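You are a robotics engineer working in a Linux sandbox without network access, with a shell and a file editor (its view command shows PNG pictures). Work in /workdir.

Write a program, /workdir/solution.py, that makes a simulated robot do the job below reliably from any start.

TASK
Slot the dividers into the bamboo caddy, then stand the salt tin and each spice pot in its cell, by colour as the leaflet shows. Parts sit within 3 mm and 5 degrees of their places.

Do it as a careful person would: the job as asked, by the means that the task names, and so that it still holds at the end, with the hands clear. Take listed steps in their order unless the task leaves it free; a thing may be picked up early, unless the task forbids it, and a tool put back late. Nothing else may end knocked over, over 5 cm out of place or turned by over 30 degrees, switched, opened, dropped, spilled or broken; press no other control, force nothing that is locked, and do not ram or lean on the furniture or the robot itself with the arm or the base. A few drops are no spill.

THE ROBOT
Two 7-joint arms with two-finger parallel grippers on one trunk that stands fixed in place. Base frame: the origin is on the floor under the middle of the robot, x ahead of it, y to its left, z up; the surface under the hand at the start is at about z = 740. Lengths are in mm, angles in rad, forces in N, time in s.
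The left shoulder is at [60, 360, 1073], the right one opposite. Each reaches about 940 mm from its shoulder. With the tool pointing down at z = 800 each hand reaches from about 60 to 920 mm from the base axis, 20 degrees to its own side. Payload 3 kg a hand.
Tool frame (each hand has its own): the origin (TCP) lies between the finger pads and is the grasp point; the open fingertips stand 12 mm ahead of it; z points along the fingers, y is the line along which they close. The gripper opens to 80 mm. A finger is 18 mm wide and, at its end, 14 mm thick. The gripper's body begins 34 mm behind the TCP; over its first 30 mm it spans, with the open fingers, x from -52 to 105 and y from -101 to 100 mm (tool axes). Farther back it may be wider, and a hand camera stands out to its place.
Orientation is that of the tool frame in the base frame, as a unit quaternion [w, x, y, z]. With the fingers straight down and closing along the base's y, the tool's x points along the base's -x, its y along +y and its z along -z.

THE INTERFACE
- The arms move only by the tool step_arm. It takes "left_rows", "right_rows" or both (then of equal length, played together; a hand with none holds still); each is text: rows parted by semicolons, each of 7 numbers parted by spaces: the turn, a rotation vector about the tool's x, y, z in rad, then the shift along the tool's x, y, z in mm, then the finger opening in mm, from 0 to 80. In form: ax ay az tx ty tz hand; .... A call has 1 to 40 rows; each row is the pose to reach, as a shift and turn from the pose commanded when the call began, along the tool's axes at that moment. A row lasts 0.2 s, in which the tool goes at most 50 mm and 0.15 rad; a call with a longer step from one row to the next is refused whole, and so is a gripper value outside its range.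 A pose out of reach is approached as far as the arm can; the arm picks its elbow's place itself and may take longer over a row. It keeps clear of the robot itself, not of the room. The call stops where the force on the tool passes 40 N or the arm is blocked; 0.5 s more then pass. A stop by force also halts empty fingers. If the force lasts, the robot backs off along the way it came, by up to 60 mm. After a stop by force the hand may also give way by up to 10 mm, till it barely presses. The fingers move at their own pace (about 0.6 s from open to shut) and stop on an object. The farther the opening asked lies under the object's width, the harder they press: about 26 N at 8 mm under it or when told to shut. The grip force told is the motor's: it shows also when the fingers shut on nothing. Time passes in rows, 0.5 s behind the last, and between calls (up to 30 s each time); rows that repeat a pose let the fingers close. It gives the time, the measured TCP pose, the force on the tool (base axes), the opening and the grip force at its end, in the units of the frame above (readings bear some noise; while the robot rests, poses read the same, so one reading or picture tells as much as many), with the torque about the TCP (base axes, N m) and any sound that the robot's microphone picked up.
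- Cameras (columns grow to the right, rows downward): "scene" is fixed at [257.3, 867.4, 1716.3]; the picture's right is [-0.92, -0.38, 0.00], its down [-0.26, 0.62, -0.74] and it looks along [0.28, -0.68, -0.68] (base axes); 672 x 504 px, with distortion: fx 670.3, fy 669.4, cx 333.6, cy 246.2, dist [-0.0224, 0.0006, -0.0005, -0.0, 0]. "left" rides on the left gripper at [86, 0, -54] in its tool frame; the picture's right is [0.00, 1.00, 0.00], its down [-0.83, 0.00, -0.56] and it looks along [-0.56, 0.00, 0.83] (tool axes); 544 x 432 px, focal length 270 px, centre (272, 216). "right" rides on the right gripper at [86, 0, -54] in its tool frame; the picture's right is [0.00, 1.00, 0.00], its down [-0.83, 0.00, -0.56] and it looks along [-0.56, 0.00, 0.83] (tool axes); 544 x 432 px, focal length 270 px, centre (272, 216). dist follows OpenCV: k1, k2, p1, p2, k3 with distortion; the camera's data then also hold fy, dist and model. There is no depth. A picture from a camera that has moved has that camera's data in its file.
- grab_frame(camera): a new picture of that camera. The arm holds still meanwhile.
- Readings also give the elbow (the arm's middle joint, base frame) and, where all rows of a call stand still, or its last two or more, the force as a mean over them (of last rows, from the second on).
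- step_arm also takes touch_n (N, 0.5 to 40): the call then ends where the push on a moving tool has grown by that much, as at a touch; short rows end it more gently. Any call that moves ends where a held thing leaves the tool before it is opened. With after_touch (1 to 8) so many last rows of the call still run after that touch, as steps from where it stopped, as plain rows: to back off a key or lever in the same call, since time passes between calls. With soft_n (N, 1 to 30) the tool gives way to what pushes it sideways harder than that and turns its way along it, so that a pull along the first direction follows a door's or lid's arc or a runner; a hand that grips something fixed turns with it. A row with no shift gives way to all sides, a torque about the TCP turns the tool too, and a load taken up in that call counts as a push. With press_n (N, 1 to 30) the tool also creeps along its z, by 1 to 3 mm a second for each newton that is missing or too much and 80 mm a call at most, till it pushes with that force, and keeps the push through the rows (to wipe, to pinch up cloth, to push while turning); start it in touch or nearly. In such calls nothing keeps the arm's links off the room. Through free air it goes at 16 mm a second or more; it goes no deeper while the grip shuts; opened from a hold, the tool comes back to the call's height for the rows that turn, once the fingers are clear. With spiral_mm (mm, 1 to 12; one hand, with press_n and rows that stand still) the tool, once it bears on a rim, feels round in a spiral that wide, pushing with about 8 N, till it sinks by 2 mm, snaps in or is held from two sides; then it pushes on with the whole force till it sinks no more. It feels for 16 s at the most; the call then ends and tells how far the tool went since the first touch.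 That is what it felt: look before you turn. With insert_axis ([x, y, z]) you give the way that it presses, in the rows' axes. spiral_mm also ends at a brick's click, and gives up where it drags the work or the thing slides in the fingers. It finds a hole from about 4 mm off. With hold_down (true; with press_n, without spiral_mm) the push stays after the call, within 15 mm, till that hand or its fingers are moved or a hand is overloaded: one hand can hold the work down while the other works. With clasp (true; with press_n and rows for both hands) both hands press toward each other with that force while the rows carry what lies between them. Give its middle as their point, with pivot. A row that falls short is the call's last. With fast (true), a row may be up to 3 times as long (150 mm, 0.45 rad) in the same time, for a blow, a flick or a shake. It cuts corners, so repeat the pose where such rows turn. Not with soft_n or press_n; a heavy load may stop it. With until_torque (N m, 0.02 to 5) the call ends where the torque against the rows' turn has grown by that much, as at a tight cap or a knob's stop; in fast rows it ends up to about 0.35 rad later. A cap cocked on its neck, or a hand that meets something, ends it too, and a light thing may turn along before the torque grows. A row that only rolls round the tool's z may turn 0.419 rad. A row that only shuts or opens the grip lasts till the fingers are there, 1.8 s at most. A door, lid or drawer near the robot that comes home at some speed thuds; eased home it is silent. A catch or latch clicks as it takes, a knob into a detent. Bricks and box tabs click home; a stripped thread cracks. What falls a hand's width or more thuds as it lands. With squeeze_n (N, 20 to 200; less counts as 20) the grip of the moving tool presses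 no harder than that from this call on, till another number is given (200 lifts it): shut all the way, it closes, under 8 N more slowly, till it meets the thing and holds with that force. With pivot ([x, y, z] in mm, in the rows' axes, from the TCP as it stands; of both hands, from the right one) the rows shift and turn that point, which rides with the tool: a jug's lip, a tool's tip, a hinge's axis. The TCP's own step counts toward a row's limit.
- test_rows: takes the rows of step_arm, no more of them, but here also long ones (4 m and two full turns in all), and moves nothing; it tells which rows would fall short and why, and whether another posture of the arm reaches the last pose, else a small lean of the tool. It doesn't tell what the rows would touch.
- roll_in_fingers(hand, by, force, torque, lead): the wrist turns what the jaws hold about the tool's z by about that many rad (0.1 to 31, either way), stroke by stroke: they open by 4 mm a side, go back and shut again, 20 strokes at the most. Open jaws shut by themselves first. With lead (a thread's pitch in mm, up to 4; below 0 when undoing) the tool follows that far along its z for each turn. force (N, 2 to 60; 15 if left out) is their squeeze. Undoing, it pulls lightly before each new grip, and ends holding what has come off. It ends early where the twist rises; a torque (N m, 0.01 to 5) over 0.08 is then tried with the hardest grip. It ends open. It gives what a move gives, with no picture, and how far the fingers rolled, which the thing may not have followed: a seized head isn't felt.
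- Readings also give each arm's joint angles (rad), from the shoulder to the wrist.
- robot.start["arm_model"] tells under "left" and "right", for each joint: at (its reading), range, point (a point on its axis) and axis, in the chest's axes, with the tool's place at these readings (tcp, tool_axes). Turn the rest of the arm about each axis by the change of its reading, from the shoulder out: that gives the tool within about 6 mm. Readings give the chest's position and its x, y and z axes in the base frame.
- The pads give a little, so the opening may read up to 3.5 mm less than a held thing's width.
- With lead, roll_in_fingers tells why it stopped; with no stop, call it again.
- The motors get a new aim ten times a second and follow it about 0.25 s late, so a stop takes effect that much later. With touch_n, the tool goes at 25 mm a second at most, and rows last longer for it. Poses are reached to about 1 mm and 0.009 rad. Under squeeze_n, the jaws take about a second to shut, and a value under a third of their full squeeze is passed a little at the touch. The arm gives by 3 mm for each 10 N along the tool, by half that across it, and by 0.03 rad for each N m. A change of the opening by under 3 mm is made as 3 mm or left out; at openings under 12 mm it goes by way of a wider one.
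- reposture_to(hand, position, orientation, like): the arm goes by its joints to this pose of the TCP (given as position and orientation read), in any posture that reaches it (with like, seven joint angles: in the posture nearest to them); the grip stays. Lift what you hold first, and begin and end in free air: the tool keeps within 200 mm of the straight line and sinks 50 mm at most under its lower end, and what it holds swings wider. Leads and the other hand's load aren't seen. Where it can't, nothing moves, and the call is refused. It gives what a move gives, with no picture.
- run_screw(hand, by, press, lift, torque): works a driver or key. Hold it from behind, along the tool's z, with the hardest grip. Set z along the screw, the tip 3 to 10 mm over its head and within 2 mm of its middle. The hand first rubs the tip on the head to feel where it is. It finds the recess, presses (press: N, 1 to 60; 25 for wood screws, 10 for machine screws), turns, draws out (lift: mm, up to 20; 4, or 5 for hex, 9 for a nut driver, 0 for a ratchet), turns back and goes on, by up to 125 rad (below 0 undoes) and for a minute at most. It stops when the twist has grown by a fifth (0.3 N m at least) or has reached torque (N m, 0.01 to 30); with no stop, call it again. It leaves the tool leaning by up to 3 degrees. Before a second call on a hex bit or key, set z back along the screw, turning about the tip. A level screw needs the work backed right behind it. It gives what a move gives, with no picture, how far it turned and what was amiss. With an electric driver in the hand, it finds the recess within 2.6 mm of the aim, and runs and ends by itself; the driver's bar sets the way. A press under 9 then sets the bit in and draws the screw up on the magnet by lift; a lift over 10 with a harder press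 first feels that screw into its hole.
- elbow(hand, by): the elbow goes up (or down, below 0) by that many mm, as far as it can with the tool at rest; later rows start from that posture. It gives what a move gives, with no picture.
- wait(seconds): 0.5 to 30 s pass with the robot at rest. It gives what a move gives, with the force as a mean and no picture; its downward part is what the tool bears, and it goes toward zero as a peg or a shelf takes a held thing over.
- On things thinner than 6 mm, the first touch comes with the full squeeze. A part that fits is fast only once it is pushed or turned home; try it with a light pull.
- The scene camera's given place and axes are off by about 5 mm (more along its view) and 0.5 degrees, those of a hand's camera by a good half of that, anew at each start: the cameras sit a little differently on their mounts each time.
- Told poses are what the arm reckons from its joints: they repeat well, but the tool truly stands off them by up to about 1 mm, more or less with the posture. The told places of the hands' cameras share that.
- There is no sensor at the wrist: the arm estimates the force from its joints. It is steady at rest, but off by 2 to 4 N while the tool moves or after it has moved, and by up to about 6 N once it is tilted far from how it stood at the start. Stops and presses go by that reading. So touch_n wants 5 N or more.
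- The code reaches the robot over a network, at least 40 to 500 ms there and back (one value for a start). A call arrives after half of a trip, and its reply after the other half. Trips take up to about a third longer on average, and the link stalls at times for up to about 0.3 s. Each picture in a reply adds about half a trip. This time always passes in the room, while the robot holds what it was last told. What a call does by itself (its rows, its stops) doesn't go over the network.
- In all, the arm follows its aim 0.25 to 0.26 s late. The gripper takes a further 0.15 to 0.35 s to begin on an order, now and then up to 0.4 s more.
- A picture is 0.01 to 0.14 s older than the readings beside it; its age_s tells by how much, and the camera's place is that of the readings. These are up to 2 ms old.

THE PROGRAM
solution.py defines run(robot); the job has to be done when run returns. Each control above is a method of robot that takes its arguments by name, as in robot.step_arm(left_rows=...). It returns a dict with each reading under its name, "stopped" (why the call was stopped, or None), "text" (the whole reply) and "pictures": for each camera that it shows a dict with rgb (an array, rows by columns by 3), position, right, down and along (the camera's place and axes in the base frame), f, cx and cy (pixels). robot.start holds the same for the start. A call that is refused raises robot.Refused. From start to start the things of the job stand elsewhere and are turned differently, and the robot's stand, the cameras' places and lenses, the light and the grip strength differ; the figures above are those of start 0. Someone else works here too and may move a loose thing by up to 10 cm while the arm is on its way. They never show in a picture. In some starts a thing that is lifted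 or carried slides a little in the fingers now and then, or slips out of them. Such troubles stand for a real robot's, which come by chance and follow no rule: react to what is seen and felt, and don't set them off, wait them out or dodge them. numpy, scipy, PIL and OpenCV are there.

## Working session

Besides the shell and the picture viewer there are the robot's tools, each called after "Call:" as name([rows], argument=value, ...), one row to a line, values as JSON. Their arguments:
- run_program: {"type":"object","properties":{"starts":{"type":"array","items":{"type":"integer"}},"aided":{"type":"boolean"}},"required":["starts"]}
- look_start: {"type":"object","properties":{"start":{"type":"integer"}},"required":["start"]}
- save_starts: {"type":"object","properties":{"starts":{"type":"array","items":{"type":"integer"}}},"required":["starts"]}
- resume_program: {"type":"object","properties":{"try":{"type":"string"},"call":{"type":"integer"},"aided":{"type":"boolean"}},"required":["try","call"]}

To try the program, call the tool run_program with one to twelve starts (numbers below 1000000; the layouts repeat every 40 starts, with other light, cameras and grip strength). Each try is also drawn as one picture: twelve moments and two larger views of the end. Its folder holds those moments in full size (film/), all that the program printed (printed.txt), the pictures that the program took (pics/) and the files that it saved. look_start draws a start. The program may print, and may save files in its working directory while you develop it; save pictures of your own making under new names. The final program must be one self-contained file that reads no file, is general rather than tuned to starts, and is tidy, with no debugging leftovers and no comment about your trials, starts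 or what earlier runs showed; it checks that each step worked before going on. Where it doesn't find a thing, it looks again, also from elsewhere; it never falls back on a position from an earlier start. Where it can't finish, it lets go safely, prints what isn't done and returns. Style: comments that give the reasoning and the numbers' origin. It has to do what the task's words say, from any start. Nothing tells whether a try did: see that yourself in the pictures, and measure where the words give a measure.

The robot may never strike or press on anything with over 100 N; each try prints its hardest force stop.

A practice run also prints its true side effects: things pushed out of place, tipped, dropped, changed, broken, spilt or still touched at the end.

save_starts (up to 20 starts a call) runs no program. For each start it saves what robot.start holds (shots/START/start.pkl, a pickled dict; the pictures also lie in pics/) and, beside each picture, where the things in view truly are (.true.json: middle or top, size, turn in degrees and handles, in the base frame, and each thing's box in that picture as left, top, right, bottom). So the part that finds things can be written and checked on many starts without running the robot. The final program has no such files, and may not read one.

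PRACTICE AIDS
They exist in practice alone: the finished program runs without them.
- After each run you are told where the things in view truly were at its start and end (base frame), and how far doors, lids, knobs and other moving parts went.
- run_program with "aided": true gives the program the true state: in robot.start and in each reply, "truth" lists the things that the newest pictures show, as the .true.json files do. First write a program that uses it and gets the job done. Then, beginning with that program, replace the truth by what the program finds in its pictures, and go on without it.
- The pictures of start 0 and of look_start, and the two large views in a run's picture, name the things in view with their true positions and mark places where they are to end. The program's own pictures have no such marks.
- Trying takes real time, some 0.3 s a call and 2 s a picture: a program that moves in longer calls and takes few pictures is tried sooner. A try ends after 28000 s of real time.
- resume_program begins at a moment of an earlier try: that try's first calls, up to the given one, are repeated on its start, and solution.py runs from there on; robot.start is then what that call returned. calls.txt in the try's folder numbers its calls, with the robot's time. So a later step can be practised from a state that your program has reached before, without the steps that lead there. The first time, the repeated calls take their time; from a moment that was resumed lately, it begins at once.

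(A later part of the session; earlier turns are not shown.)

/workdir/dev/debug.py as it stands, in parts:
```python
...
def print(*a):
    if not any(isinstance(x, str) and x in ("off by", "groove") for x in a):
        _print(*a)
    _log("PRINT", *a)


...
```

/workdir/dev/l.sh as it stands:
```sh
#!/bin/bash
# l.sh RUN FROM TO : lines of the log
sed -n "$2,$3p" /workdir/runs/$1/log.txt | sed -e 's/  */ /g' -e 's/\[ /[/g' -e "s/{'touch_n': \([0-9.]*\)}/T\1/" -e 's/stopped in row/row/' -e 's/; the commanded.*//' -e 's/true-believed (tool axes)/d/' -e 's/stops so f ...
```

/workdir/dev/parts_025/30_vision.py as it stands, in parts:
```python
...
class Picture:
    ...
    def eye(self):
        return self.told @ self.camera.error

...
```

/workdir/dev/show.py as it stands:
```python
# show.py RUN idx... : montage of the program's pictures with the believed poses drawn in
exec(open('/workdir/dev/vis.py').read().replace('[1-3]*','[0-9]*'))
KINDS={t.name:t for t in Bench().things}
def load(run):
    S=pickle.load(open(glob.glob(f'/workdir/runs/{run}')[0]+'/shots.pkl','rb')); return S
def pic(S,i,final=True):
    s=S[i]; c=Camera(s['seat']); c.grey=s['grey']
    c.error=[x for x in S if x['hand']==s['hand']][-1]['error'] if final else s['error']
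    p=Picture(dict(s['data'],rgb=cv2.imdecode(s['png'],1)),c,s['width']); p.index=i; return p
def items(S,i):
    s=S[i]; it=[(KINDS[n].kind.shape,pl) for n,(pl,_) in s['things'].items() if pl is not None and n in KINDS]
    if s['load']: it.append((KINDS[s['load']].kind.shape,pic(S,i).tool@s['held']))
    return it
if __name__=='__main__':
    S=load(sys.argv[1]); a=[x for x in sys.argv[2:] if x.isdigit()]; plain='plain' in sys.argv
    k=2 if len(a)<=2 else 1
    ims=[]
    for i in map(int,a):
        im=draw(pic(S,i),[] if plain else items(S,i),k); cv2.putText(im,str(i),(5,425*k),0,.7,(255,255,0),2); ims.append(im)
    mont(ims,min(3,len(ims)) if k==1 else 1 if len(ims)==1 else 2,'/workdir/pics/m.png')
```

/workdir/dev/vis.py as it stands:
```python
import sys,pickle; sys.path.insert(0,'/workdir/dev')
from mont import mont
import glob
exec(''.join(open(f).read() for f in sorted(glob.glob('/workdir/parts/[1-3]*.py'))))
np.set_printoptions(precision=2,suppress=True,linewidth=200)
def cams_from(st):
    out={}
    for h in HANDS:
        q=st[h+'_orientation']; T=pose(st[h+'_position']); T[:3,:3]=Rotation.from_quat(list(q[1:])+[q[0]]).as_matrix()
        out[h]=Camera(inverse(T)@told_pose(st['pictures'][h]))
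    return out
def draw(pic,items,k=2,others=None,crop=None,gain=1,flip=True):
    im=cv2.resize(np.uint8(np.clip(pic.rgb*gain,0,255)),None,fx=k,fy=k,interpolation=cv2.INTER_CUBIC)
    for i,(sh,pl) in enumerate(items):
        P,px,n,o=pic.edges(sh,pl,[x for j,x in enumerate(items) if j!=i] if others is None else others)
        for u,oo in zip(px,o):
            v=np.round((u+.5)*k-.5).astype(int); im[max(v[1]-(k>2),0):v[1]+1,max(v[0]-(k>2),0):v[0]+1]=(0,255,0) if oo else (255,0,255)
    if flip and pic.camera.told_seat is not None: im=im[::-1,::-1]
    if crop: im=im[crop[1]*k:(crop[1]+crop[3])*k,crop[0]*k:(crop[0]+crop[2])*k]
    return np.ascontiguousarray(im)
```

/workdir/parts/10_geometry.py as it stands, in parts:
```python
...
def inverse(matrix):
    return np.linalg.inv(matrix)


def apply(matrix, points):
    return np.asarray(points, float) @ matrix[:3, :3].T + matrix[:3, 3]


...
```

```bash
cd /workdir; cat parts/30_vision.py parts/35_search.py
```

```text
# ----------------------------------------------------------------------------
# Pictures
# ----------------------------------------------------------------------------

def ramp(values, zero, one):
    return np.clip((values - zero) / (one - zero), 0, 1)


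# Each colour as soft bounds on hue (degrees), saturation and brightness, all taken after
# dividing by the grey of the table, which removes a camera's colour cast and exposure.
def hue_band(h, low, high, soft=1.5):
    return ramp(h, low - soft, low + soft) * ramp(h, high + soft, high - soft)


COLOURS = {
    "red": lambda h, s, v: hue_band(h, -15, 13) * ramp(s, 0.4, 0.55) * ramp(v, 0.3, 0.45),
    "orange": lambda h, s, v: hue_band(h, 14, 30.5) * ramp(s, 0.58, 0.72) * ramp(v, 0.55, 0.8),
    "yellow": lambda h, s, v: hue_band(h, 40.5, 62) * ramp(s, 0.55, 0.7),
    "green": lambda h, s, v: hue_band(h, 75, 140) * ramp(s, 0.22, 0.35),
    "blue": lambda h, s, v: hue_band(h, 205, 245) * ramp(s, 0.28, 0.42),
    "teal": lambda h, s, v: hue_band(h, 160, 203) * ramp(s, 0.25, 0.4),
    "black": lambda h, s, v: ramp(v, 0.62, 0.46) * ramp(s * np.minimum(v * 4, 1), 0.42, 0.3),
    "white": lambda h, s, v: ramp(v, 1.05, 1.25) * ramp(s, 0.28, 0.18),
    "pale": lambda h, s, v: ramp(v, 1.12, 1.32) * ramp(s, 0.24, 0.15),
    "table": lambda h, s, v: ramp(v, 0.5, 0.6) * ramp(v, 1.3, 1.2) * ramp(s, 0.2, 0.13),
    "wood": lambda h, s, v: hue_band(h, 10, 62) * ramp(s, 0.25, 0.4),
    "bamboo": lambda h, s, v: hue_band(h, 29.5, 42) * ramp(s, 0.33, 0.47),
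    "walnut": lambda h, s, v: hue_band(h, 5, 31) * ramp(s, 0.3, 0.44) * ramp(s * v, 0.85, 0.7),
}


class Camera:
    """What is known of a camera beyond what its pictures tell: its true seat and its grey."""

    def __init__(self, told_seat=None):
        self.told_seat = told_seat    # hand cameras: the told pose in the tool's frame
        self.error = np.eye(4)        # the true pose in the frame of the told one
        self.grey = None


class Picture:
    def __init__(self, data, camera, opening=None):
        self.data, self.camera = data, camera
        self.told = told_pose(data)
        self.rgb = np.asarray(data["rgb"], np.float32)
        self.tool = self.told @ inverse(camera.told_seat)
        self.blockers = [(fingers_shape(round(opening)), self.tool)]
        camera.grey = self._table_grey()
        self.hsv = cv2.cvtColor(cv2.GaussianBlur(self.rgb, (0, 0), 0.7) / camera.grey, cv2.COLOR_RGB2HSV)
        self.hsv[..., 0] = (self.hsv[..., 0] + 40) % 360 - 40     # keeps the reds in one piece
        self._masks = {}

    @property
    def eye(self):
        return self.told @ self.camera.error

    def project(self, points):
        """Pixels of points in the base frame, and whether they fall into the picture."""
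        local = apply(inverse(self.eye), points)
        plane = local[..., :2] / np.maximum(local[..., 2:], 1)
        pixels = plane * self.data["f"] + (self.data["cx"] - 0.5, self.data["cy"] - 0.5)
        inside = (local[..., 2] > 10) & (pixels > 3).all(-1) & (pixels < np.array(self.rgb.shape[1::-1]) - 4).all(-1)
        return pixels, inside

    def _table_grey(self):
        """The colour of the table: the most common tint among the nearly grey spots on it."""
        grid = box(np.arange(330, 900, 6), np.arange(-450, 520, 6), [TABLE_Z])
        pixels, inside = self.project(grid)
        for shape, place in self.blockers:
            inside[inside] = ~shape.hides(apply(inverse(place), self.eye[:3, 3]), apply(inverse(place), grid[inside]), 5)
        spots = sample(cv2.blur(self.rgb, (3, 3)), pixels[inside]) + 1 if inside.any() else np.ones((0, 3))
        tint = spots / spots.mean(1, keepdims=True)
        known = self.camera.grey
        guess = np.array([1.04, 1.0, 0.96]) if known is None else known / known.mean()
        for width in (0.16, 0.07, 0.05)[known is not None:]:
            close = (np.abs(tint - guess).max(1) < width) & (spots.mean(1) > 45)
            if close.sum() < 150:
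                return np.float32(guess * 130) if known is None else known
            guess = np.median(tint[close], axis=0)
        return np.float32(guess * np.median(spots[close].mean(1)))

    def mask(self, colour):
        if colour not in self._masks:
            self._masks[colour] = np.float32(COLOURS[colour](*np.moveaxis(self.hsv, 2, 0)))
        return self._masks[colour]

    def uncovered(self, others):
        """A map of the pixels that neither the fingers nor the given (shape, pose) pairs cover."""
        free = np.ones(self.rgb.shape[:2], np.float32)
        for margin, group in ((14, self.blockers), (2, others)):
            for shape, place in group:
                for piece in shape.pieces:
                    corners = apply(place, piece)
                    corners = corners[apply(inverse(self.eye), corners)[:, 2] > 5]
                    if len(corners):
                        outline = cv2.convexHull(np.int32(np.round(np.clip(self.project(corners)[0], -9000, 9000))))
                        cv2.fillConvexPoly(free, outline, 0)
                        cv2.polylines(free, [outline], True, 0, 2 * margin)
        return free

    def edges(self, shape, place, others):
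        """The shape's edge points that should show here: points, pixels, outward normals
        in the picture, and whether each lies on the outline."""
        eye = apply(inverse(place), self.eye[:3, 3])
        rays = unit(eye - shape.points)
        a, b = (rays * shape.face_a).sum(1), (rays * shape.face_b).sum(1)
        outline = (a > 0) != (b > 0)
        keep = np.flatnonzero(outline | (shape.sharp & (a > 0) & (b > 0)))
        keep = keep[self.project(apply(place, shape.points[keep]))[1]]
        keep = keep[~shape.hides(eye, shape.points[keep], -0.15)]
        for other, where in others + self.blockers:
            into = inverse(where) @ place
            keep = keep[~other.hides(apply(into, eye), apply(into, shape.points[keep]), 2.0)]
        points = shape.points[keep]
        pixels = self.project(apply(place, points))[0]
        along = unit(self.project(apply(place, points + 0.1 * shape.tangents[keep]))[0] - pixels)
        normals = along[:, ::-1] * (1, -1)
        beside = points + unit(shape.face_a + shape.face_b)[keep]
        outward = self.project(apply(place, beside))[0] - pixels
        normals *= np.where((normals * outward).sum(1) < 0, -1, 1)[:, None]
        return points, pixels, normals, outline[keep] & ~shape.hides(eye, eye + 4 * (beside - eye), -0.15)

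    def colour_steps(self, pixels, normals, reach, colour):
        """How far along each normal the colour ends, and how clearly (0 to 1)."""
        steps = np.arange(-reach - 4, reach + 4.5)
        profile = sample(self.mask(colour), pixels[:, None] + steps[:, None] * normals[:, None])
        drop = -gaussian_filter1d(profile, 1.5, axis=1, order=1, mode="nearest") * 3.8
        offsets, heights = best_peaks(drop, steps, reach)
        return offsets, ramp(heights, 0.25, 0.7)

    def contrast_steps(self, pixels, normals, reach):
        """The same for any change of colour or brightness, to a fraction of a pixel."""
        steps = np.arange(-reach - 3, reach + 3.25, 0.5)
        line = pixels[:, None] + steps[:, None] * normals[:, None]
        side = (normals[:, ::-1] * (1, -1))[:, None]
        profile = sum(sample(self.rgb, line + k * side) for k in (-1.2, 0, 1.2)) / 3
        slope = gaussian_filter1d(profile, 1.6, axis=1, order=1, mode="nearest") * 2
        offsets, heights = best_peaks(np.linalg.norm(slope, axis=2), steps, reach)
        return offsets, ramp(heights, 3, 12)      # grey levels a pixel; the grain gives about 2


def told_pose(data):
    matrix = pose(data["position"])
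    matrix[:3, :3] = Rotation.from_matrix(np.array([data["right"], data["down"], data["along"]]).T).as_matrix()
    return matrix


def sample(image, pixels):
    """The image's values at pixels of any array shape, interpolated."""
    flat = np.float32(pixels).reshape(-1, 2)
    rows = np.pad(flat, ((0, 1024 - len(flat) % 1024), (0, 0))).reshape(-1, 1024, 2)
    values = cv2.remap(image, rows, None, cv2.INTER_LINEAR, borderMode=cv2.BORDER_REPLICATE)
    return values.reshape(-1, *image.shape[2:])[:len(flat)].reshape(*pixels.shape[:-1], *image.shape[2:])


def best_peaks(curves, steps, reach):
    """Place and height of each curve's best peak within reach; near ones are preferred."""
    left, middle, right = curves[:, :-2], curves[:, 1:-1], curves[:, 2:]
    at = steps[1:-1]
    merit = middle * ((middle >= left) & (middle > right) & (np.abs(at) <= reach)) * np.exp(-(at / reach) ** 2)
    rows, best = np.arange(len(curves)), merit.argmax(1)
    a, b, c = left[rows, best], middle[rows, best], right[rows, best]
    part = np.clip(0.5 * (a - c) / np.minimum(a - 2 * b + c, -1e-6), -0.5, 0.5)
    return at[best] + part * (steps[1] - steps[0]), b * (merit[rows, best] > 0)


# Spreads (mm, rad) of a pose about its first guess, along and about x, y, z.
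STANDING = (30, 30, 0.4, 0.002, 0.002, 0.3)
TUMBLED = (30, 30, 10, 0.35, 0.15, 0.3)       # a divider that has fallen on the holder's plate and clips
ARM_SLACK = np.array([0.4, 0.4, 0.4, 0.001, 0.001, 0.001])     # the told pose against the true one
SEAT_SPREAD = np.array([3, 3, 3, 0.006, 0.006, 0.006])        # a hand camera on its mount


class Fit:
    """A fitted pose, with how many edge points were found there out of how many should show."""

    def __init__(self, place, count, expected):
        self.place, self.count, self.expected = place, count, expected
        self.support = count / max(expected, 1)


def fit(shape, colour, guess, pictures, others=(), spread=STANDING, frame=None, doubt=6.0, calibrate=False):
    """Fit a shape's pose to the edges in pictures, beginning at a guess that is off by about doubt mm.

    The first rounds follow the outline of the shape's colour, which cannot be mistaken from
    afar; the last ones follow the exact edges. The spread holds in the given frame (else the
    shape's own). Each picture's pose has some slack, and with calibrate the camera's seat is
    fitted too.
    """
    frame = guess if frame is None else frame
    inside_frame = inverse(frame) @ guess
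    camera, seat = pictures[0].camera, pictures[0].camera.error
    slack = ARM_SLACK * (1 if len(pictures) > 1 else 1e-3)
    weights = np.concatenate([spread, SEAT_SPREAD * (1 if calibrate else 1e-4), np.tile(slack, len(pictures))]) ** -2.0
    state = np.zeros((len(pictures) + 2, 6))
    told = [picture.told for picture in pictures]
    rounds = [(doubt * k, True) for k in (1.5, 1, 0.6, 0.4) if doubt * k > 1.2] + [(0, False)] * 4
    for number, (wide, by_colour) in enumerate(rounds):
        moved = frame @ pose(state[0, :3], state[0, 3:])
        place = moved @ inside_frame
        blocks, terms = [], []
        for index, picture in enumerate(pictures):
            points, pixels, normals, outline = picture.edges(shape, place, list(others))
            if by_colour and colour:
                points, pixels, normals, outline = points[outline], pixels[outline], normals[outline], outline[outline]
            if len(points) == 0:
                continue
            local = apply(inverse(picture.eye) @ place, points)
            zoom = picture.data["f"] / np.median(local[:, 2])        # pixels a millimetre
            reach = np.ceil(np.clip(wide * zoom, 3, 40))
            if by_colour and colour:
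                offsets, clear = picture.colour_steps(pixels, normals, reach, colour)
            else:
                reach = 2 if number >= len(rounds) - 2 else reach
                offsets, clear = picture.contrast_steps(pixels, normals, reach)
            # How the pixel moves along its normal as the point moves in the camera's frame.
            pull = np.c_[normals, -(normals * local[:, :2]).sum(1) / local[:, 2]] * picture.data["f"] / local[:, 2:]
            in_frame = pull @ (inverse(picture.eye) @ moved)[:3, :3]
            block = np.zeros((len(points), len(state), 6))
            block[:, 0] = np.c_[in_frame, np.cross(apply(inside_frame, points), in_frame)]
            block[:, 1] = block[:, index + 2] = -np.c_[pull, np.cross(local, pull)]
            blocks.append(block.reshape(len(points), -1))
            # An edge counts as found within a pixel, or from close by within half a millimetre.
            terms.append(np.broadcast_arrays(offsets, clear, reach / 4, max(1, zoom / 2), outline | (not shape.faint)))
        if not blocks:
            result = Fit(guess, 0, 0)
            break
        jacobian = np.vstack(blocks)
        errors, clarity, scales, limits, judged = np.hstack(terms)
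        step = np.zeros(state.size)
        for _ in range(4):
            # Neighbouring points share their errors, so each counts as if twice as noisy.
            trust = clarity / (1 + ((errors - jacobian @ step) / scales) ** 2) ** 1.5 / (2 * scales) ** 2
            normal = (jacobian.T * trust) @ jacobian + np.diag(weights)
            step = np.linalg.solve(normal, jacobian.T @ (trust * errors) - weights * state.ravel())
        state += step.reshape(state.shape)
        camera.error = seat @ pose(state[1, :3], state[1, 3:])
        for picture, original, shift in zip(pictures, told, state[2:]):
            picture.told = original @ pose(shift[:3], shift[3:])
        found = (np.abs(errors - jacobian @ step) < limits) & (clarity > 0.1)
        result = Fit(frame @ pose(state[0, :3], state[0, 3:]) @ inside_frame, int(found @ judged), int(judged.sum()))
    for picture, original in zip(pictures, told):
        picture.told = original
    if not calibrate:
        camera.error = seat
    return result


# ----------------------------------------------------------------------------
# Searching the table
# ----------------------------------------------------------------------------

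WORK_AREA = ((300, 1010), (-520, 580))     # what the hands can reach of the table


def spots(colour, points, facing=(0, 0, 0), wanted=True):
    """Points of a thing where a colour should (or should not) show when seen from the facing side."""
    return colour, np.asarray(points, float), np.broadcast_to(np.asarray(facing, float), np.shape(points)), wanted


def surround(colour, corners, margin=7.0):
    """Spots just outside a thing: beyond its top on the far side, before its foot on the near side."""
    angles = np.arange(16) * np.pi / 8
    outward = np.c_[np.cos(angles), np.sin(angles), np.zeros(16)]
    low, high = corners.min(0), corners.max(0)
    rim = np.clip((low + high) / 2 + outward * (high - low) * 0.6, low, high)
    outward = unit(np.isclose(rim, high) * (1.0, 1.0, 0) - np.isclose(rim, low) * (1.0, 1.0, 0) + 0.01 * outward)
    rim += margin * outward
    return [spots(colour, rim * (1, 1, 0) + (0, 0, z), side * outward, False) for z, side in ((high[2], -1), (low[2], 1))]


@functools.cache
def signature(kind, colour, rest):
    """The spots by which a thing is known when it rests in the given way."""
    shape, resting = kind.shape, rest_pose(kind, rest)
    if kind is LEAFLET:
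        facing = -SHEET[:3, 1]
        paper = np.vstack([box(np.linspace(-195, 195, 7), (0,), (8, 93, 181)), box((-190, 15, 190), (0,), (30, 60))])
        wood = np.vstack([box(np.linspace(40, 162, 5), (0,), (13, 45, 77)), [(-140, 0, 36), (-85, 0, 24), (-160, 0, 220), (-135, 0, 215)]])
        beside = np.vstack([box((-222, 222), (0,), (10, 40, 70)), box(np.linspace(-195, 195, 7), (0,), (-18,))])
        return [spots("white", apply(SHEET, paper), facing), spots("wood", apply(SHEET, wood), facing),
                spots("white", apply(SHEET, beside), facing, False)]
    if kind is TIN:
        # Only its sunlit top face is sure to be whiter than the table; the bands tell it from paper.
        corners = apply(resting, shape.corners)
        low, high = corners.min(0) + 6, corners.max(0) - 6
        top = box(np.linspace(low[0], high[0], 5), np.linspace(low[1], high[1], 3), (high[2] + 6,))
        bands = [spots("teal", apply(resting, box((-42, -15, 15, 42), (s * 24,), (9, 22))), s * resting[:3, 1] - (0, 0, 0.2)) for s in (-1, 1)]
        return [spots("pale", top)] + bands + surround("pale", corners)[:1]
    inner = shape.centre + (np.random.default_rng(0).random((4000, 3)) - 0.5) * shape.size
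    inner = inner[shape.gap(inner) < (-2 if kind is not POT else -4)][:48]
    return [spots(colour, apply(resting, inner))] + surround(colour, apply(resting, shape.corners))


LYING = ("lying", "lying over")


def rest_pose(kind, rest):
    """A thing's pose over the table's spot (0, 0) when it stands, stands in the holder or lies."""
    if rest in ("standing", "racked"):
        return pose((0, 0, HOLDER_FLOOR if rest == "racked" else 0))
    turned = pose(turn=({"lying": np.pi / 2, "lying over": -np.pi / 2, "upside down": np.pi}[rest], 0, 0))
    corners = apply(turned, kind.shape.corners)
    bottom = HOLDER_FLOOR if kind in DIVIDERS else 0       # a divider lies anywhere from the table to the top of the clips
    return shifted(turned, -np.r_[(corners.min(0) + corners.max(0))[:2] / 2, corners[:, 2].min() - bottom])


def shares(marks, places, pictures, free):
    """For each place (x, y, yaw): how many spots show their colour and how many are in view,
    first of the unwanted spots, then of the wanted ones."""
    cos, sin = np.cos(places[:, 2:]), np.sin(places[:, 2:])

    def turned(vectors):
        x, y, z = vectors.T
        return np.stack([cos * x - sin * y, sin * x + cos * y, 0 * cos + z], axis=-1)

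    hits, counts = np.zeros((2, 2, len(places)))
    for colour, points, facing, wanted in marks:
        world = turned(points) + np.c_[places[:, :2], np.full(len(places), TABLE_Z)][:, None]
        facing = turned(facing)
        for picture, unexplained in zip(pictures, free):
            pixels, seen = picture.project(world)
            seen = (seen & ((facing * (picture.eye[:3, 3] - world)).sum(-1) >= 0)) * sample(unexplained, pixels)
            hits[int(wanted)] += (seen * sample(picture.mask(colour), pixels)).sum(1)
            counts[int(wanted)] += seen.sum(1)
    return hits, counts


def likeness(marks, places, pictures, free):
    """The share of wanted spots that show their colour, less that of the unwanted ones."""
    hits, counts = shares(marks, places, pictures, free)
    # The added counts keep a place that is hardly in view from scoring by luck.
    return hits[1] / (counts[1] + 8) - (hits[0] + 0.5) / (counts[0] + 2)


def search(kind, colour, pictures, others, rests, spread):
    """Find a thing in pictures; what the other (shape, pose) pairs cover is left out.

    A grid of places is scored by colour, and the best few are fitted. Gives a Fit or None.
    """
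    free = [picture.uncovered(others) for picture in pictures]
    step = 5.0 if kind in DIVIDERS else 7.0 if kind in (POT, TIN) else 14.0
    grid = box(np.arange(*WORK_AREA[0], step), np.arange(*WORK_AREA[1], step), (0,))
    best, best_merit = None, 0.0
    for rest in rests:
        marks, resting = signature(kind, colour, rest), rest_pose(kind, rest)
        half_turn = kind.turns != (0,) and rest in ("standing", "racked", "upside down")       # whether that leaves it the same
        if kind is LEAFLET:       # it faces the robot from the far side of the table
            cells, yaws = grid[grid[:, 0] > 700], np.radians(np.arange(-114, -65, 4))
        else:                     # keep the cells whose middle shows the colour, then try all turns there
            heart = marks[0][1].mean(0) if kind is TIN else apply(resting, kind.shape.centre)
            cells = grid[shares([spots(marks[0][0], [heart])], grid, pictures, free)[0][1] > 0.5]
            yaws = [0.0] if kind is POT and half_turn else np.arange(0, np.pi * (1 if half_turn else 2), 1.4 * step / kind.shape.radius)
        if len(cells) == 0:
            continue
        places = np.array([(x, y, yaw) for x, y, _ in cells for yaw in yaws])
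        scores = np.concatenate([likeness(marks, part, pictures, free) for part in np.array_split(places, len(places) // 2000 + 1)])
        for _ in range(3):
            x, y, yaw = places[scores.argmax()]
            if scores.max() < max(0.3, 0.8 * best_merit):
                break
            scores[np.hypot(places[:, 0] - x, places[:, 1] - y) < 25] = 0
            # Colour alone hardly tells one end of a thing from the other.
            for turn in (0,) if half_turn or kind is LEAFLET else (0, np.pi):
                frame = on_table(x, y, yaw + turn)
                found = fit(kind.shape, "wood" if kind is CADDY else colour, frame @ resting, pictures, others, spread, frame, step)
                frame = found.place @ inverse(resting)
                found.likeness = likeness(marks, np.array([(*frame[:2, 3], yaw_of(frame))]), pictures, free)[0]
                if found.likeness * found.support > best_merit:
                    best, best_merit = found, found.likeness * found.support
    return best
```

```bash
cd /workdir; cat parts/10_geometry.py; cat build.sh
```

```text
import collections
import functools
import itertools

import cv2
import numpy as np
from scipy.ndimage import gaussian_filter1d
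from scipy.optimize import linear_sum_assignment
from scipy.spatial import ConvexHull
from scipy.spatial.transform import Rotation

TABLE_Z = 740.0      # the work surface, from the robot's description
HANDS = ("left", "right")


# ----------------------------------------------------------------------------
# Poses (4 x 4 matrices) and shapes
# ----------------------------------------------------------------------------

def pose(shift=(0, 0, 0), turn=(0, 0, 0)):
    """A pose from a shift and a rotation vector."""
    matrix = np.eye(4)
    matrix[:3, :3] = cv2.Rodrigues(np.array(turn, float))[0]
    matrix[:3, 3] = shift
    return matrix


def on_table(x, y, yaw=0.0):
    return pose((x, y, TABLE_Z), (0, 0, yaw))


def inverse(matrix):
    return np.linalg.inv(matrix)


def apply(matrix, points):
    return np.asarray(points, float) @ matrix[:3, :3].T + matrix[:3, 3]


def twist(matrix):
    """Shift and rotation vector of a pose, as six numbers."""
    return np.r_[matrix[:3, 3], Rotation.from_matrix(matrix[:3, :3]).as_rotvec()]


def shifted(matrix, shift):
    """The same pose, moved along the base axes."""
    return pose(shift) @ matrix


def at_height(matrix, z):
    return shifted(matrix, (0, 0, z - matrix[2, 3]))


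def yaw_of(matrix):
    return np.arctan2(matrix[1, 0], matrix[0, 0])


def lean_of(matrix):
    """The angle between a pose's z axis and the vertical."""
    return np.arccos(np.clip(matrix[2, 2], -1, 1))


def wrap(angle):
    return (angle + np.pi) % (2 * np.pi) - np.pi


def unit(vectors):
    return vectors / np.maximum(np.linalg.norm(vectors, axis=-1, keepdims=True), 1e-9)


def box(xs, ys, zs):
    return np.array(list(itertools.product(xs, ys, zs)), float)


def lathe(profile, sides=48):
    """The corners of a body of revolution; the profile lists (radius, height)."""
    angles = np.arange(sides) * 2 * np.pi / sides
    return np.array([(r * np.cos(a), r * np.sin(a), z) for r, z in profile for a in angles])


def rounded_box(length, width, radius, levels):
    """The corners of an upright box with round edges; the levels list (inset, height)."""
    return np.array([(sx * (length / 2 - radius + (radius - inset) * np.cos(a)),
                      sy * (width / 2 - radius + (radius - inset) * np.sin(a)), z)
                     for inset, z in levels for sx in (-1, 1) for sy in (-1, 1)
                     for a in np.linspace(0, np.pi / 2, 5)])


def plank(x0, x1, z0, z1, half, lead_ins=()):
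    """An upright board along x. The lead-ins name corners (x, z) that are chamfered."""
    outline = []
    for x, z in itertools.product((x0, x1), (z0, z1)):
        if (x, z) in lead_ins:
            outline += [(x + LEAD_IN * np.sign(x0 + x1 - 2 * x), z), (x, z + LEAD_IN * np.sign(z0 + z1 - 2 * z))]
        else:
            outline.append((x, z))
    return np.array([(x, y, z) for x, z in outline for y in (-half, half)], float)


class Shape:
    """A rigid thing made of convex pieces, with points along its edges to fit pictures to."""

    def __init__(self, pieces, spacing=4.0):
        hulls = [ConvexHull(piece) for piece in pieces]
        self.pieces, self.corners = pieces, np.vstack(pieces)
        self.planes = [np.unique(hull.equations.round(6), axis=0) for hull in hulls]
        self.centre = (self.corners.min(0) + self.corners.max(0)) / 2
        self.size = np.ptp(self.corners, axis=0)
        self.radius = np.linalg.norm(self.corners - self.centre, axis=1).max()
        rows = []
        for index, hull in enumerate(hulls):
            edges = np.array(list(self._edge_points(hull, spacing)))
            # Where two pieces meet there is a seam or a hollow corner, and no clean edge.
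            for other, planes in enumerate(self.planes):
                if other != index:
                    edges = edges[(edges[:, 0] @ planes[:, :3].T + planes[:, 3]).max(1) > 0.05]
            rows.append(edges)
        self.points, self.tangents, self.face_a, self.face_b = np.vstack(rows).transpose(1, 0, 2)
        self.sharp = (self.face_a * self.face_b).sum(1) < 0.3
        self.faint = False       # whether the edges inside its outline often fail to show

    @staticmethod
    def _edge_points(hull, spacing):
        for face, neighbours in enumerate(hull.neighbors):
            for corner, other in enumerate(neighbours):
                a, b = hull.equations[face, :3], hull.equations[other, :3]
                if other > face and a @ b < 0.9999:
                    start, end = hull.points[np.delete(hull.simplices[face], corner)]
                    count = max(1, round(np.linalg.norm(end - start) / spacing))
                    for k in range(count):
                        yield start + (end - start) * (k + 0.5) / count, unit(end - start), a, b

    def hides(self, eye, points, margin):
        """Which points this shape, grown by the margin, hides from the eye (all in its frame)."""
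        rays = points - eye
        along = np.clip(rays @ (self.centre - eye) / (rays * rays).sum(1), 0, 1)
        near = np.linalg.norm(eye + along[:, None] * rays - self.centre, axis=1) < self.radius + margin + 1
        hidden = np.zeros(len(points), bool)
        if near.any():
            for planes in self.planes:
                height = planes[:, :3] @ eye + planes[:, 3] - margin
                rate = rays[near] @ planes[:, :3].T
                cross = -height / np.where(np.abs(rate) < 1e-9, 1e-9, rate)
                enter = np.where(rate < -1e-9, cross, 0).max(1)
                hidden[near] |= enter < np.where(rate < -1e-9, 1, np.minimum(cross, 1)).min(1)
        return hidden

    def gap(self, points):
        """A lower bound of each point's distance from the shape (in its frame); below 0 inside."""
        return np.min([(points @ planes[:, :3].T + planes[:, 3]).max(1) for planes in self.planes], axis=0)


#!/bin/bash
# build.sh [final | resume RUN PIC]
cd /workdir
python - "$@" <<'PY'
import glob,sys,pickle,base64
s='\n\n\n'.join(open(f).read().strip('\n') for f in sorted(glob.glob('parts/*.py')))+'\n'
if 'final' not in sys.argv: s+=open('dev/debug.py').read()
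if 'resume' in sys.argv:
    S=pickle.load(open(f'runs/{sys.argv[2]}/shots.pkl','rb')); i=int(sys.argv[3]); d={k:v for k,v in S[i].items() if k not in('png','data','truth')}
    d.setdefault('origin',None); d['cams']={x['hand']:(x['seat'],x['error'],x['grey']) for x in S}
    s=s.replace('#RESUME','_RESUME = %r'%base64.b64encode(pickle.dumps(d))); print('resume at call',d['call'],'- 1')
compile(s,'solution.py','exec'); open('solution.py','w').write(s); print(len(s.splitlines()),'lines')
PY
```

```bash
cd /workdir; cat > dev/t19.py <<'E'
import sys
src=open('/workdir/dev/show.py').read().split("if __name__")[0]
exec(src)
S=load('028_start32')
p=pic(S,113)
orig={n:pl for n,(pl,_) in S[10]['things'].items() if 'divider' in n}
def back(p,uv,z):
    d=p.eye[:3,:3]@np.array([(uv[0]-p.data['cx'])/p.data['f'],(uv[1]-p.data['cy'])/p.data['f'],1]); o=p.eye[:3,3]
    return o+d*(z-o[2])/d[2]
print(p.rgb.shape, p.eye[:3,3])
tops={'short':[(1640,382),(1634,401),(1719,390),(1716,408)],'long':[(1612,514),(1603,542)],'c':[(1903,360),(1903,382),(1905,452),(1907,476),(2140,377),(2147,401)]}
for z in (758,):
    for k,v in tops.items():
        for uv in v:
            P=back(p,np.array([(uv[0]-1088)/2,uv[1]/2]),z)
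            n=min(orig,key=lambda n: abs(apply(inverse(orig[n]),P)[1])+max(0,abs(apply(inverse(orig[n]),P)[0])-KINDS[n].kind.shape.size[0]/2))
            print('  ',P.round(1),n,apply(inverse(orig[n]),P).round(1))
for n in orig: print(n, orig[n][:3,3].round(1))
E
python dev/t19.py
```

```text
(432, 544, 3) [800.3  401.58 930.84]
   [858.7 301.4 758. ] long divider [ 90.8 -17.7  10.3]
   [858.6 292.6 758. ] long divider [ 90.9 -26.6  10.3]
   [891.6 302.4 758. ] long divider [123.6 -15.9  10.3]
   [893.4 293.9 758. ] long divider [125.6 -24.4  10.3]
   [864.  230.3 758. ] short divider [ 13.9 -21.7  10. ]
   [863.9 211.3 758. ] short divider [ 14.1 -40.7  10. ]
   [965.2 327.6 758. ] long divider [196.6  11.2  10.3]
   [971.5 317.8 758. ] long divider [203.1   1.6  10.3]
   [995.6 282.1 758. ] long divider [228.1 -33.5  10.4]
   [1005.9  267.9  758. ] short divider [155.2  18.1  10. ]
   [1093.2  338.3  758. ] long divider [324.3  25.2  10.3]
   [1110.4  327.1  758. ] long divider [341.8  14.4  10.4]
long divider [768.4 321.5 747.9]
left cross divider [715.7 232.9 747.9]
right cross divider [717.  277.8 747.9]
short divider [850.4 252.3 748. ]
```

```bash
cd /workdir; sed -i 's|np.array(\[(uv\[0\]-1088)/2,uv\[1\]/2\])|np.array([544-(uv[0]-1088)/2,432-uv[1]/2])|' dev/t19.py; python dev/t19.py
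```

```text
(432, 544, 3) [800.3  401.58 930.84]
   [864.9 250.3 758. ] short divider [14.5 -1.8 10. ]
   [864.8 261.2 758. ] short divider [14.3  9.2 10. ]
   [830.  251.4 758. ] short divider [-20.4  -1.2  10. ]
   [829.7 261.3 758. ] short divider [-20.8   8.6  10. ]
   [859.7 315.5 758. ] long divider [91.4 -3.6 10.2]
   [859.9 327.  758. ] long divider [91.3  7.9 10.2]
   [758.6 227.9 758. ] left cross divider [43.  -3.8 10.1]
   [759. 240. 758.] left cross divider [43.   8.4 10.1]
   [759.5 274.2 758. ] right cross divider [42.6 -2.6 10.1]
   [759.2 284.5 758. ] right cross divider [42.1  7.7 10.1]
   [679.5 229.9 758. ] left cross divider [-36.1  -4.1  10.1]
   [680.2 241.5 758. ] left cross divider [-35.8   7.6  10.1]
long divider [768.4 321.5 747.9]
left cross divider [715.7 232.9 747.9]
right cross divider [717.  277.8 747.9]
short divider [850.4 252.3 748. ]
```

```bash
cd /workdir; grep -c "^DRAG" runs/02[678]*/log.txt; for r in runs/02[67]*; do echo == $r; grep -E "^(PICK|DRAG|HAND_OVER|REST_LOAD|PRINT|SLOT|DROPPED)|REFUSED" $r/log.txt | cut -c1-100 | head -12; done; grep -n -B3 -A3 "^DRAG" runs/028_start3/log.txt | cut -c1-150 | head -20
```

```text
runs/026_start1/log.txt:0
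runs/026_start19/log.txt:0
runs/026_start3/log.txt:0
runs/026_start32/log.txt:0
runs/028_start19/log.txt:7
runs/028_start21/log.txt:0
runs/028_start22/log.txt:0
runs/028_start3/log.txt:0
runs/028_start32/log.txt:0
runs/028_start9/log.txt:8
== runs/026_start1
PICK long divider left 
DROPPED long divider [('long ', [642.0, 419.0, 758.0], 110, -14.0), ('cross', [580.0, 406.0, 768.0],
PRINT Trying again: DROP long divider.
PICK long divider left 
HAND_OVER left
PRINT Trying again: the long divider is not where it was.
HAND_OVER left
PICK long divider right 
HAND_OVER right
SLOT left 
PICK left cross divider left 
DROPPED left cross divider [('long ', [680.0, 120.0, 766.0], 0, 101.0), ('cross', [580.0, 407.0, 768
== runs/026_start19
PICK long divider left 
DROPPED long divider [('long ', [671.0, 326.0, 761.0], 90, -11.0), ('cross', [625.0, 308.0, 768.0], 
PRINT Trying again: DROP long divider.
PICK long divider left 
HAND_OVER left
PRINT Trying again: the long divider cannot be held out.
HAND_OVER left
PICK long divider left 
HAND_OVER left
PRINT Trying again: the long divider cannot be held out.
HAND_OVER left
PICK long divider left 
== runs/026_start3
PICK long divider left 
DROPPED long divider [('long ', [638.0, 451.0, 743.0], 90, 2.0), ('cross', [574.0, 356.0, 768.0], 0,
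PRINT Trying again: DROP long divider.
PICK long divider left 
PRINT Trying again: something is in the way of the long divider.
PICK long divider left 
PRINT Trying again: something is in the way of the long divider.
PICK long divider left 
PRINT Trying again: something is in the way of the long divider.
PICK long divider left 
PRINT Trying again: something is in the way of the long divider.
PICK long divider left 
== runs/026_start32
PICK long divider left 
DROPPED long divider [('long ', [781.0, 385.0, 743.0], 90, -7.0), ('cross', [716.0, 277.0, 768.0], 0
PRINT Trying again: DROP long divider.
PICK long divider left 
HAND_OVER left
PRINT Trying again: the long divider cannot be held out.
HAND_OVER left
PICK long divider left 
HAND_OVER left
PRINT Trying again: the long divider cannot be held out.
HAND_OVER left
PICK long divider left 
== runs/027_start1grep: runs/027_start1/log.txt: No such file or directory
```

```bash
cd /workdir; cat > dev/t21.py <<'E'
# all natural drops of dividers seen so far: how they came to rest
import pickle,glob,re
for r in sorted(glob.glob('runs/0*_start*')):
    if int(r[5:8])>25: continue
    try: S=pickle.load(open(r+'/shots.pkl','rb'))
    except Exception: continue
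    seen=set()
    for i,s in enumerate(S):
        if s.get('load'): continue
        tr=s.get('truth') or ()
        h=[t for t in tr if 'holder' in t['name']]
        for t in tr:
            if 'divider' in t['name'] and 'holder' not in t['name'] and t['tilt']>12 and t['centre'][2]<800:
                k=(t['name'],round(t['tilt']/15))
                if k not in seen:
                    seen.add(k); print(r[5:],i,t['name'],t['centre'],t['tilt'],t['yaw'],h and h[0]['centre'])
E
python dev/t21.py
```

```text
009_start3 46 cross divider [487.0, 442.0, 743.0] 90 7.0 [624.0, 354.0, 749.0]
020_start14 27 cross divider [737.0, 180.0, 791.0] 19 -7.0 [731.0, 397.0, 749.0]
020_start30 31 long divider [372.0, 197.0, 743.0] 90 -67.0 []
022_start14 36 short divider [819.0, 348.0, 748.0] 96 -23.0 [731.0, 397.0, 749.0]
025_start19 34 cross divider [603.0, 293.0, 761.0] 90 -11.0 [674.0, 299.0, 749.0]
```

```bash
cd /workdir; n=$(grep -n "^DRAG" runs/028_start19/log.txt | head -1 | cut -d: -f1); W=170 dev/l.sh 028_start19 $((n-75)) $((n+70)) | grep -v "^ fit \(pot\|tin\|leaf\|caddy\|long\|short\)" | grep -v "None pics"
```

```text
 fit cross walnut pics[114, 115] S0.84 n369 moved [0.27 0.14 -0.11] [-0.42 0.06 0. ] err [-0.25 0.55 -0.64] dyaw -0.1 
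 fit cross walnut pics[114, 115] S0.91 n193 moved [0.2 -0.08 -0.04] [-0.01 -0. 0.06] err [0.8 0.71 -1.84] dyaw -0.4 
FACE_DIVIDER left cross divider
 #471 t1048.9 l n16 last[-0 -0 -1.82 -95.6 -16.6 132 80] [355.6, 5.3, 874.1] w 79.9 F [2.7, -2.5, 1.1] q[-0.1 0.2 1.0 2.5 -0.3 0.5 1.0] 
 #472 PIC 116 left 
 fit cross walnut pics[116] S1.00 n204 moved [-0.6 -0.26 -0.16] [-0.01 0.05 0.01] err [-0.42 -0.03 -0.9 ] dyaw -0.1 
 fit cross walnut pics[116] S1.00 n204 moved [0.6 0.26 -0.16] [0.01 -0.05 0.01] err [-0.42 -0.03 -0.9 ] dyaw -0.1 
 fit cross walnut pics[116] S0.86 n174 moved [-0.6 0.22 0.17] [-0.03 -0.05 -0.01] err [-0.42 -0.06 -0.88] dyaw -0.1 
 fit cross walnut pics[116] S0.86 n174 moved [0.6 -0.22 0.17] [0.03 0.05 -0.01] err [-0.42 -0.06 -0.88] dyaw -0.1 
PICK left cross divider left 
GRASP left cross divider left 
 #473 t1053.2 l n12 last[-0.001 0.001 1.4 -21.3 48.2 -0.014 49] [384.6, 49.7, 874.4] w 49.0 F [2.0, -2.1, 1.0] q[-0.5 0.3 1.2 2.5 -0.5 0.6 -0.4] 
 #474 PIC 117 left 
 fit cross walnut pics[117] S0.98 n171 moved [0.03 -0.29 -0.02] [0. -0.02 0.03] err [-0.44 -0.01 -1.19] dyaw -0.1 
 #475 t1055.3 l n2 last[-0 0 0 0.018 -0.008 0 49] [384.5, 49.5, 874.4] w 49.0 F [2.0, -2.1, 1.0] q[-0.5 0.3 1.2 2.5 -0.5 0.6 -0.4] 
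 #476 t1061.2 l n24 last[0 0 -0 -0.248 0 120 49] T7.0 [384.9, 49.6, 754.2] w 49.0 F [2.3, -2.3, 0.9] q[-0.1 0.6 0.7 2.4 -1.1 0.4 -0.0] 
 #477 PIC 118 left 
 fit cross walnut pics[118] S0.98 n163 moved [0. 0. 0.19] [0. 0.08 -0. ] err [-0.26 0.02 -1.19] dyaw -0.0 
 #478 t1063.7 l n7 last[0 0 -0 -0.019 0 9.24 49] T7.0 [384.7, 49.5, 752.4] w 49.0 F [2.5, -1.7, 2.7] q[-0.1 0.6 0.7 2.4 -1.1 0.4 -0.0] STOP row 4 (left hand) touch
 #479 t1065.8 l n2 last[0 0 0 0 0 0 0] [384.5, 49.3, 752.4] w 38.9 F [2.4, -1.5, 2.1] q[-0.1 0.6 0.7 2.4 -1.1 0.4 -0.1] 
 #480 t1068.9 l n10 last[0 0 0 -0 0.349 -123 0] [384.8, 49.4, 875.9] w 38.9 F [1.7, -1.6, -0.1] q[-0.6 0.3 1.2 2.5 -0.5 0.6 -0.4] 
PUT left
HAND_OVER left
 #481 t1071.6 l n8 last[0.003 0.001 -0.868 150 116 -184 0] [501.2, 198.1, 1061.0] w 38.9 F [1.2, -2.5, 0.5] q[-1.6 0.5 2.1 2.3 -0.5 1.1 0.0] 
 #482 t1072.8 l n1 last[0 0 0 0 0 0 0] [501.2, 197.8, 1060.9] w 38.9 F [1.1, -2.6, 0.5] q[-1.6 0.5 2.1 2.3 -0.5 1.1 0.0] 
 #483 reposture_to REFUSED it found no way there; nothing moved
 #484 t1074.7 l n2 last[0.004 -0.008 -0.002 2.33 0.901 0.921 0] [500.5, 199.5, 1060.0] w 38.9 F [1.5, -2.8, -0.2] q[-1.6 0.5 2.1 2.3 -0.5 1.1 0.0] 
 #485 t1075.9 l n1 last[0 0 0 0 0 0 0] [500.4, 199.6, 1060.0] w 38.9 F [1.5, -2.8, -0.2] q[-1.6 0.5 2.1 2.3 -0.5 1.1 0.0] 
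 #486 reposture_to REFUSED it found no way there; nothing moved
 #487 t1077.5 l n1 last[0 0 0 0 0 0 0] [500.5, 199.6, 1060.0] w 38.9 F [1.5, -2.9, -0.2] q[-1.6 0.5 2.1 2.3 -0.5 1.1 0.0] 
 #488 reposture_to REFUSED it found no way there; nothing moved
REST_LOAD left
SET_DOWN left 
 #489 t1080.7 l n8 last[0.001 0.002 -0.7 -7.4 -209 184 0] [370.3, 35.2, 875.2] w 38.9 F [1.7, 2.4, 0.9] q[-1.3 -0.1 2.2 2.6 0.2 0.5 0.6] 
 #490 PIC 119 left held cross divider: d [0.01 -0. -1.43] tilt 90
 #491 t1082.9 l n2 last[0 0 0 0 0 0 0] [370.5, 35.2, 875.3] w 38.9 F [1.8, 2.0, 1.1] q[-1.3 -0.1 2.2 2.6 0.2 0.5 0.6] 
 #492 t1087.5 l n18 last[-0 0 -0 -0.19 0 87.5 0] T7.0 [370.7, 35.0, 787.8] w 38.9 F [0.3, -1.1, 2.1] q[-1.6 -0.4 2.6 2.5 0.7 0.4 0.3] 
 #493 t1092.5 l n20 last[-0 0 -0 -0.063 0 29 0] T7.0 [371.2, 35.0, 758.8] w 38.9 F [3.4, -2.1, 1.6] q[-1.6 -0.6 2.5 2.4 1.0 0.4 0.1] 
LET_GO left 
 #494 t1094.2 l n2 last[-0 0 -0 0 0 0 64] [370.9, 34.8, 759.3] w 63.9 F [3.0, -2.1, 1.8] q[-1.6 -0.6 2.5 2.4 1.0 0.4 0.1] 
 #495 t1097.0 l n9 last[-0 0 -0 0.249 0 -115 64] [370.8, 34.9, 874.2] w 63.9 F [3.4, -2.5, 1.2] q[-1.1 -0.2 2.0 2.6 0.4 0.5 0.5] 
LOOK_AGAIN 
 #496 t1099.6 l n5 last[-0 0 -0 0.404 0 -186 64] [370.8, 35.8, 1059.5] w 63.9 F [1.4, -1.5, 0.1] q[-1.3 0.5 2.2 2.4 -0.5 1.1 1.2] 
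 #497 reposture l [450.0, 35.2, 1060.0] w 63.9 [0.504, -0.106, 0.185, 2.222, 0.024, 1.026, -0.131] elbow [93.9, 323.9, 1396.1] 
 #498 t1106.3 l n5 last[-0 -0.002 -0.391 51.8 -53.9 63.4 64] [375.5, 35.5, 996.5] w 63.9 F [2.8, -0.9, 2.0] q[0.5 -0.2 0.3 2.5 0.1 0.8 0.3] 
 #499 PIC 120 left 
 #500 t1111.0 l n14 last[0 0 1.57 -49.8 48.8 0 64] [440.6, 59.3, 996.4] w 63.9 F [1.2, -2.6, 2.0] q[0.6 -0.1 0.1 2.4 0.0 0.8 -1.3] 
 #501 PIC 121 left 
 fit cross walnut pics[120, 121] S0.95 n207 moved [-0.01 -0.26 -0.04] [-0.01 0. -0.01] err [0.85 0.96 -1.88] dyaw -0.4 
 search cross walnut pics[120, 121] 1.0s L0.83 S0.95 n358 lean 97 at [420.18 14.55 743.75] 180
FACE_DIVIDER left cross divider
 #502 t1115.5 l n6 last[-0 0 -0.578 -6.23 -23.9 123 64] [416.5, 63.4, 873.8] w 63.9 F [1.8, -1.6, 1.9] q[0.6 0.1 0.1 2.5 -0.0 0.5 -0.7] 
 #503 PIC 122 left 
 fit cross walnut pics[122] S0.71 n144 moved [-0.24 -0.04 -1.27] [-0.03 0.13 -0.02] err [-0.52 -0.85 -1.46] dyaw -0.2 
 fit cross walnut pics[122] S0.71 n144 moved [0.24 0.04 -1.27] [0.03 -0.13 -0.02] err [-0.52 -0.85 -1.46] dyaw -0.2 
 fit cross walnut pics[122] S0.59 n121 moved [-0.04 0.09 1.29] [-0.02 -0.11 0.02] err [-0.64 -0.88 -1.52] dyaw -0.2 
 fit cross walnut pics[122] S0.59 n121 moved [0.04 -0.09 1.29] [0.02 0.11 0.02] err [-0.64 -0.88 -1.52] dyaw -0.2 
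DRAG left cross divider
 #504 t1120.2 l n12 last[-0.001 -0.001 -1.41 -22.7 -49.9 -0.013 9] [370.8, 33.5, 873.5] w 8.4 F [3.8, -0.5, 1.3] q[0.7 0.1 0.1 2.6 -0.0 0.5 0.8] 
 #505 t1125.3 l n20 last[-0 -0 -0 0.137 0 96.4 9] T7.0 [371.1, 33.2, 777.2] w 8.4 F [1.5, -2.0, 1.8] q[0.8 0.4 0.0 2.5 -0.0 0.2 0.8] 
 #506 t1129.7 l n19 last[-0 -0 -0 0.038 0 27.1 9] T7.0 [371.6, 32.8, 758.4] w 8.4 F [4.2, -2.8, 1.9] q[0.8 0.4 0.0 2.5 -0.0 0.2 0.8] STOP row 17 (left hand) touch
 #507 t1131.9 l n6 last[-0 0 -0 20 -0.101 -0.12 9] {'press_n': 7.0} [352.4, 32.6, 758.0] w 8.4 F [4.9, -0.6, 6.9] q[0.8 0.4 -0.0 2.6 -0.0 0.2 0.8] 
 #508 t1134.7 l n9 last[-0 0 -0 -0.694 0.003 -116 9] [350.9, 33.2, 871.7] w 8.4 F [3.1, -1.7, 0.6] q[0.8 0.1 0.0 2.6 -0.0 0.5 0.8] 
LOOK_AGAIN 
 #509 t1136.6 l n5 last[0.001 0.006 0.437 -5.23 2.06 -111 80] [356.2, 35.6, 981.9] w 80.0 F [2.8, -1.8, -0.2] q[0.8 -0.2 -0.0 2.5 0.0 0.8 0.4] 
 #510 PIC 123 left 
 #511 t1141.2 l n14 last[-0 0.005 1.57 -50.2 47.9 -3.06 80] [422.0, 57.5, 985.4] w 80.0 F [0.1, -2.0, 1.1] q[0.9 -0.1 -0.2 2.4 -0.0 0.8 -1.3] 
 #512 PIC 124 left 
 fit cross walnut pics[123, 124] S0.93 n196 moved [-0.06 0.09 -0.04] [-0.01 0. 0. ] err [0.89 0.87 -1.92] dyaw -0.4 
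 search cross walnut pics[123, 124] 0.8s L0.83 S0.95 n358 lean 96 at [400.32 14.91 743.53] 180
FACE_DIVIDER left cross divider
 #513 t1145.5 l n6 last[-0 0 -0.601 -5 -26.1 111 80] [395.5, 64.2, 874.6] w 80.0 F [0.9, -1.1, 1.2] q[0.9 0.1 -0.1 2.6 0.0 0.5 -0.7] 
 #514 PIC 125 left 
 fit cross walnut pics[125] S0.74 n150 moved [-0.34 -0.07 -1.44] [-0.03 0.08 -0.01] err [-0.24 -0.64 -1.45] dyaw -0.3 
 fit cross walnut pics[125] S0.74 n150 moved [0.34 0.07 -1.44] [0.03 -0.08 -0.01] err [-0.24 -0.64 -1.45] dyaw -0.3 
 fit cross walnut pics[125] S0.59 n120 moved [-0.27 0.1 1.45] [-0.02 -0.06 0.01] err [-0.26 -0.66 -1.51] dyaw -0.3 
 fit cross walnut pics[125] S0.59 n120 moved [0.27 -0.1 1.45] [0.02 0.06 0.01] err [-0.26 -0.66 -1.51] dyaw -0.3 
DRAG left cross divider
 #515 t1150.1 l n12 last[0 0 -1.41 -23.1 -49.8 -0.002 9] [350.3, 33.9, 874.4] w 8.2 F [3.9, -0.1, 1.4] q[1.0 0.1 -0.1 2.6 0.0 0.5 0.8] 
 #516 t1155.0 l n20 last[0 0 0 -0.026 -0 96.9 9] T7.0 [349.9, 34.6, 777.4] w 8.2 F [1.4, -1.7, 1.8] q[1.0 0.4 -0.1 2.6 0.2 0.2 0.7] 
 #517 t1159.5 l n18 last[0 0 0 -0.007 -0 26.9 9] T7.0 [349.9, 34.0, 758.2] w 8.2 F [1.2, -1.2, 1.4] q[1.0 0.4 -0.1 2.6 0.2 0.2 0.7] STOP row 16 (left hand) touch
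 #518 t1161.7 l n6 last[-0 -0 0 20 -0.005 0.08 9] {'press_n': 7.0} [331.4, 33.9, 758.3] w 8.2 F [4.7, -0.1, 7.6] q[1.0 0.4 -0.1 2.6 0.2 0.2 0.7] 
 #519 t1164.5 l n9 last[-0 -0 0 0.465 0.462 -116 9] [329.6, 34.6, 871.3] w 8.2 F [0.8, -1.6, 0.2] q[1.1 0.0 -0.2 2.7 0.0 0.5 0.9] 
LOOK_AGAIN 
 #520 t1166.9 l n7 last[0.003 -0.005 0.467 -6.99 2.36 -114 80] [336.7, 36.7, 985.4] w 79.8 F [3.1, 0.8, -0.6] q[1.1 -0.2 -0.2 2.6 -0.1 0.8 0.4] 
 #521 PIC 126 left 
 #522 t1171.5 l n14 last[0 0 1.57 -49.8 48.8 0 80] [403.8, 56.7, 984.9] w 79.8 F [1.6, -2.0, 1.0] q[1.2 -0.2 -0.5 2.5 -0.1 0.8 -1.2] 
 #523 PIC 127 left 
 fit cross walnut pics[126, 127] S0.91 n181 moved [0.14 0.12 -0.05] [-0.01 -0. -0.04] err [0.73 0.77 -1.97] dyaw -0.4 
 search cross walnut pics[126, 127] 0.9s L0.81 S0.94 n370 lean 100 at [380.78 15.03 744.37] 180
FACE_DIVIDER left cross divider
 #524 t1175.8 l n6 last[-0 0 -0.624 -5.84 -26.9 111 80] [377.5, 64.3, 873.7] w 79.8 F [1.8, -1.4, 0.6] q[1.2 0.1 -0.4 2.6 0.0 0.5 -0.7] 
 #525 PIC 128 left 
 fit cross walnut pics[128] S0.62 n126 moved [-0.23 -0.17 -1.49] [-0.01 0.1 -0.02] err [0.12 -0.77 -1.96] dyaw -0.4 
 fit cross walnut pics[128] S0.62 n126 moved [0.23 0.17 -1.49] [0.01 -0.1 -0.02] err [0.12 -0.77 -1.96] dyaw -0.4 
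 fit cross walnut pics[128] S0.51 n105 moved [-0.29 0.22 1.53] [-0.01 -0.1 0.02] err [0.26 -0.81 -2.02] dyaw -0.4 
 fit cross walnut pics[128] S0.51 n105 moved [0.29 -0.22 1.53] [0.01 0.1 0.02] err [0.26 -0.81 -2.02] dyaw -0.4 
DRAG left cross divider
 #526 t1180.7 l n12 last[-0.001 -0.002 -1.42 -21.4 -49.6 -0.017 9] [331.0, 34.8, 874.2] w 9.6 F [2.2, -0.3, 0.9] q[1.2 0.0 -0.3 2.7 0.0 0.5 0.9] 
 #527 t1185.7 l n20 last[-0 0 -0 0.191 0 99 9] T7.0 [331.8, 35.4, 775.1] w 9.6 F [2.6, -1.3, 1.1] q[1.2 0.4 -0.2 2.6 0.4 0.2 0.6] 
```

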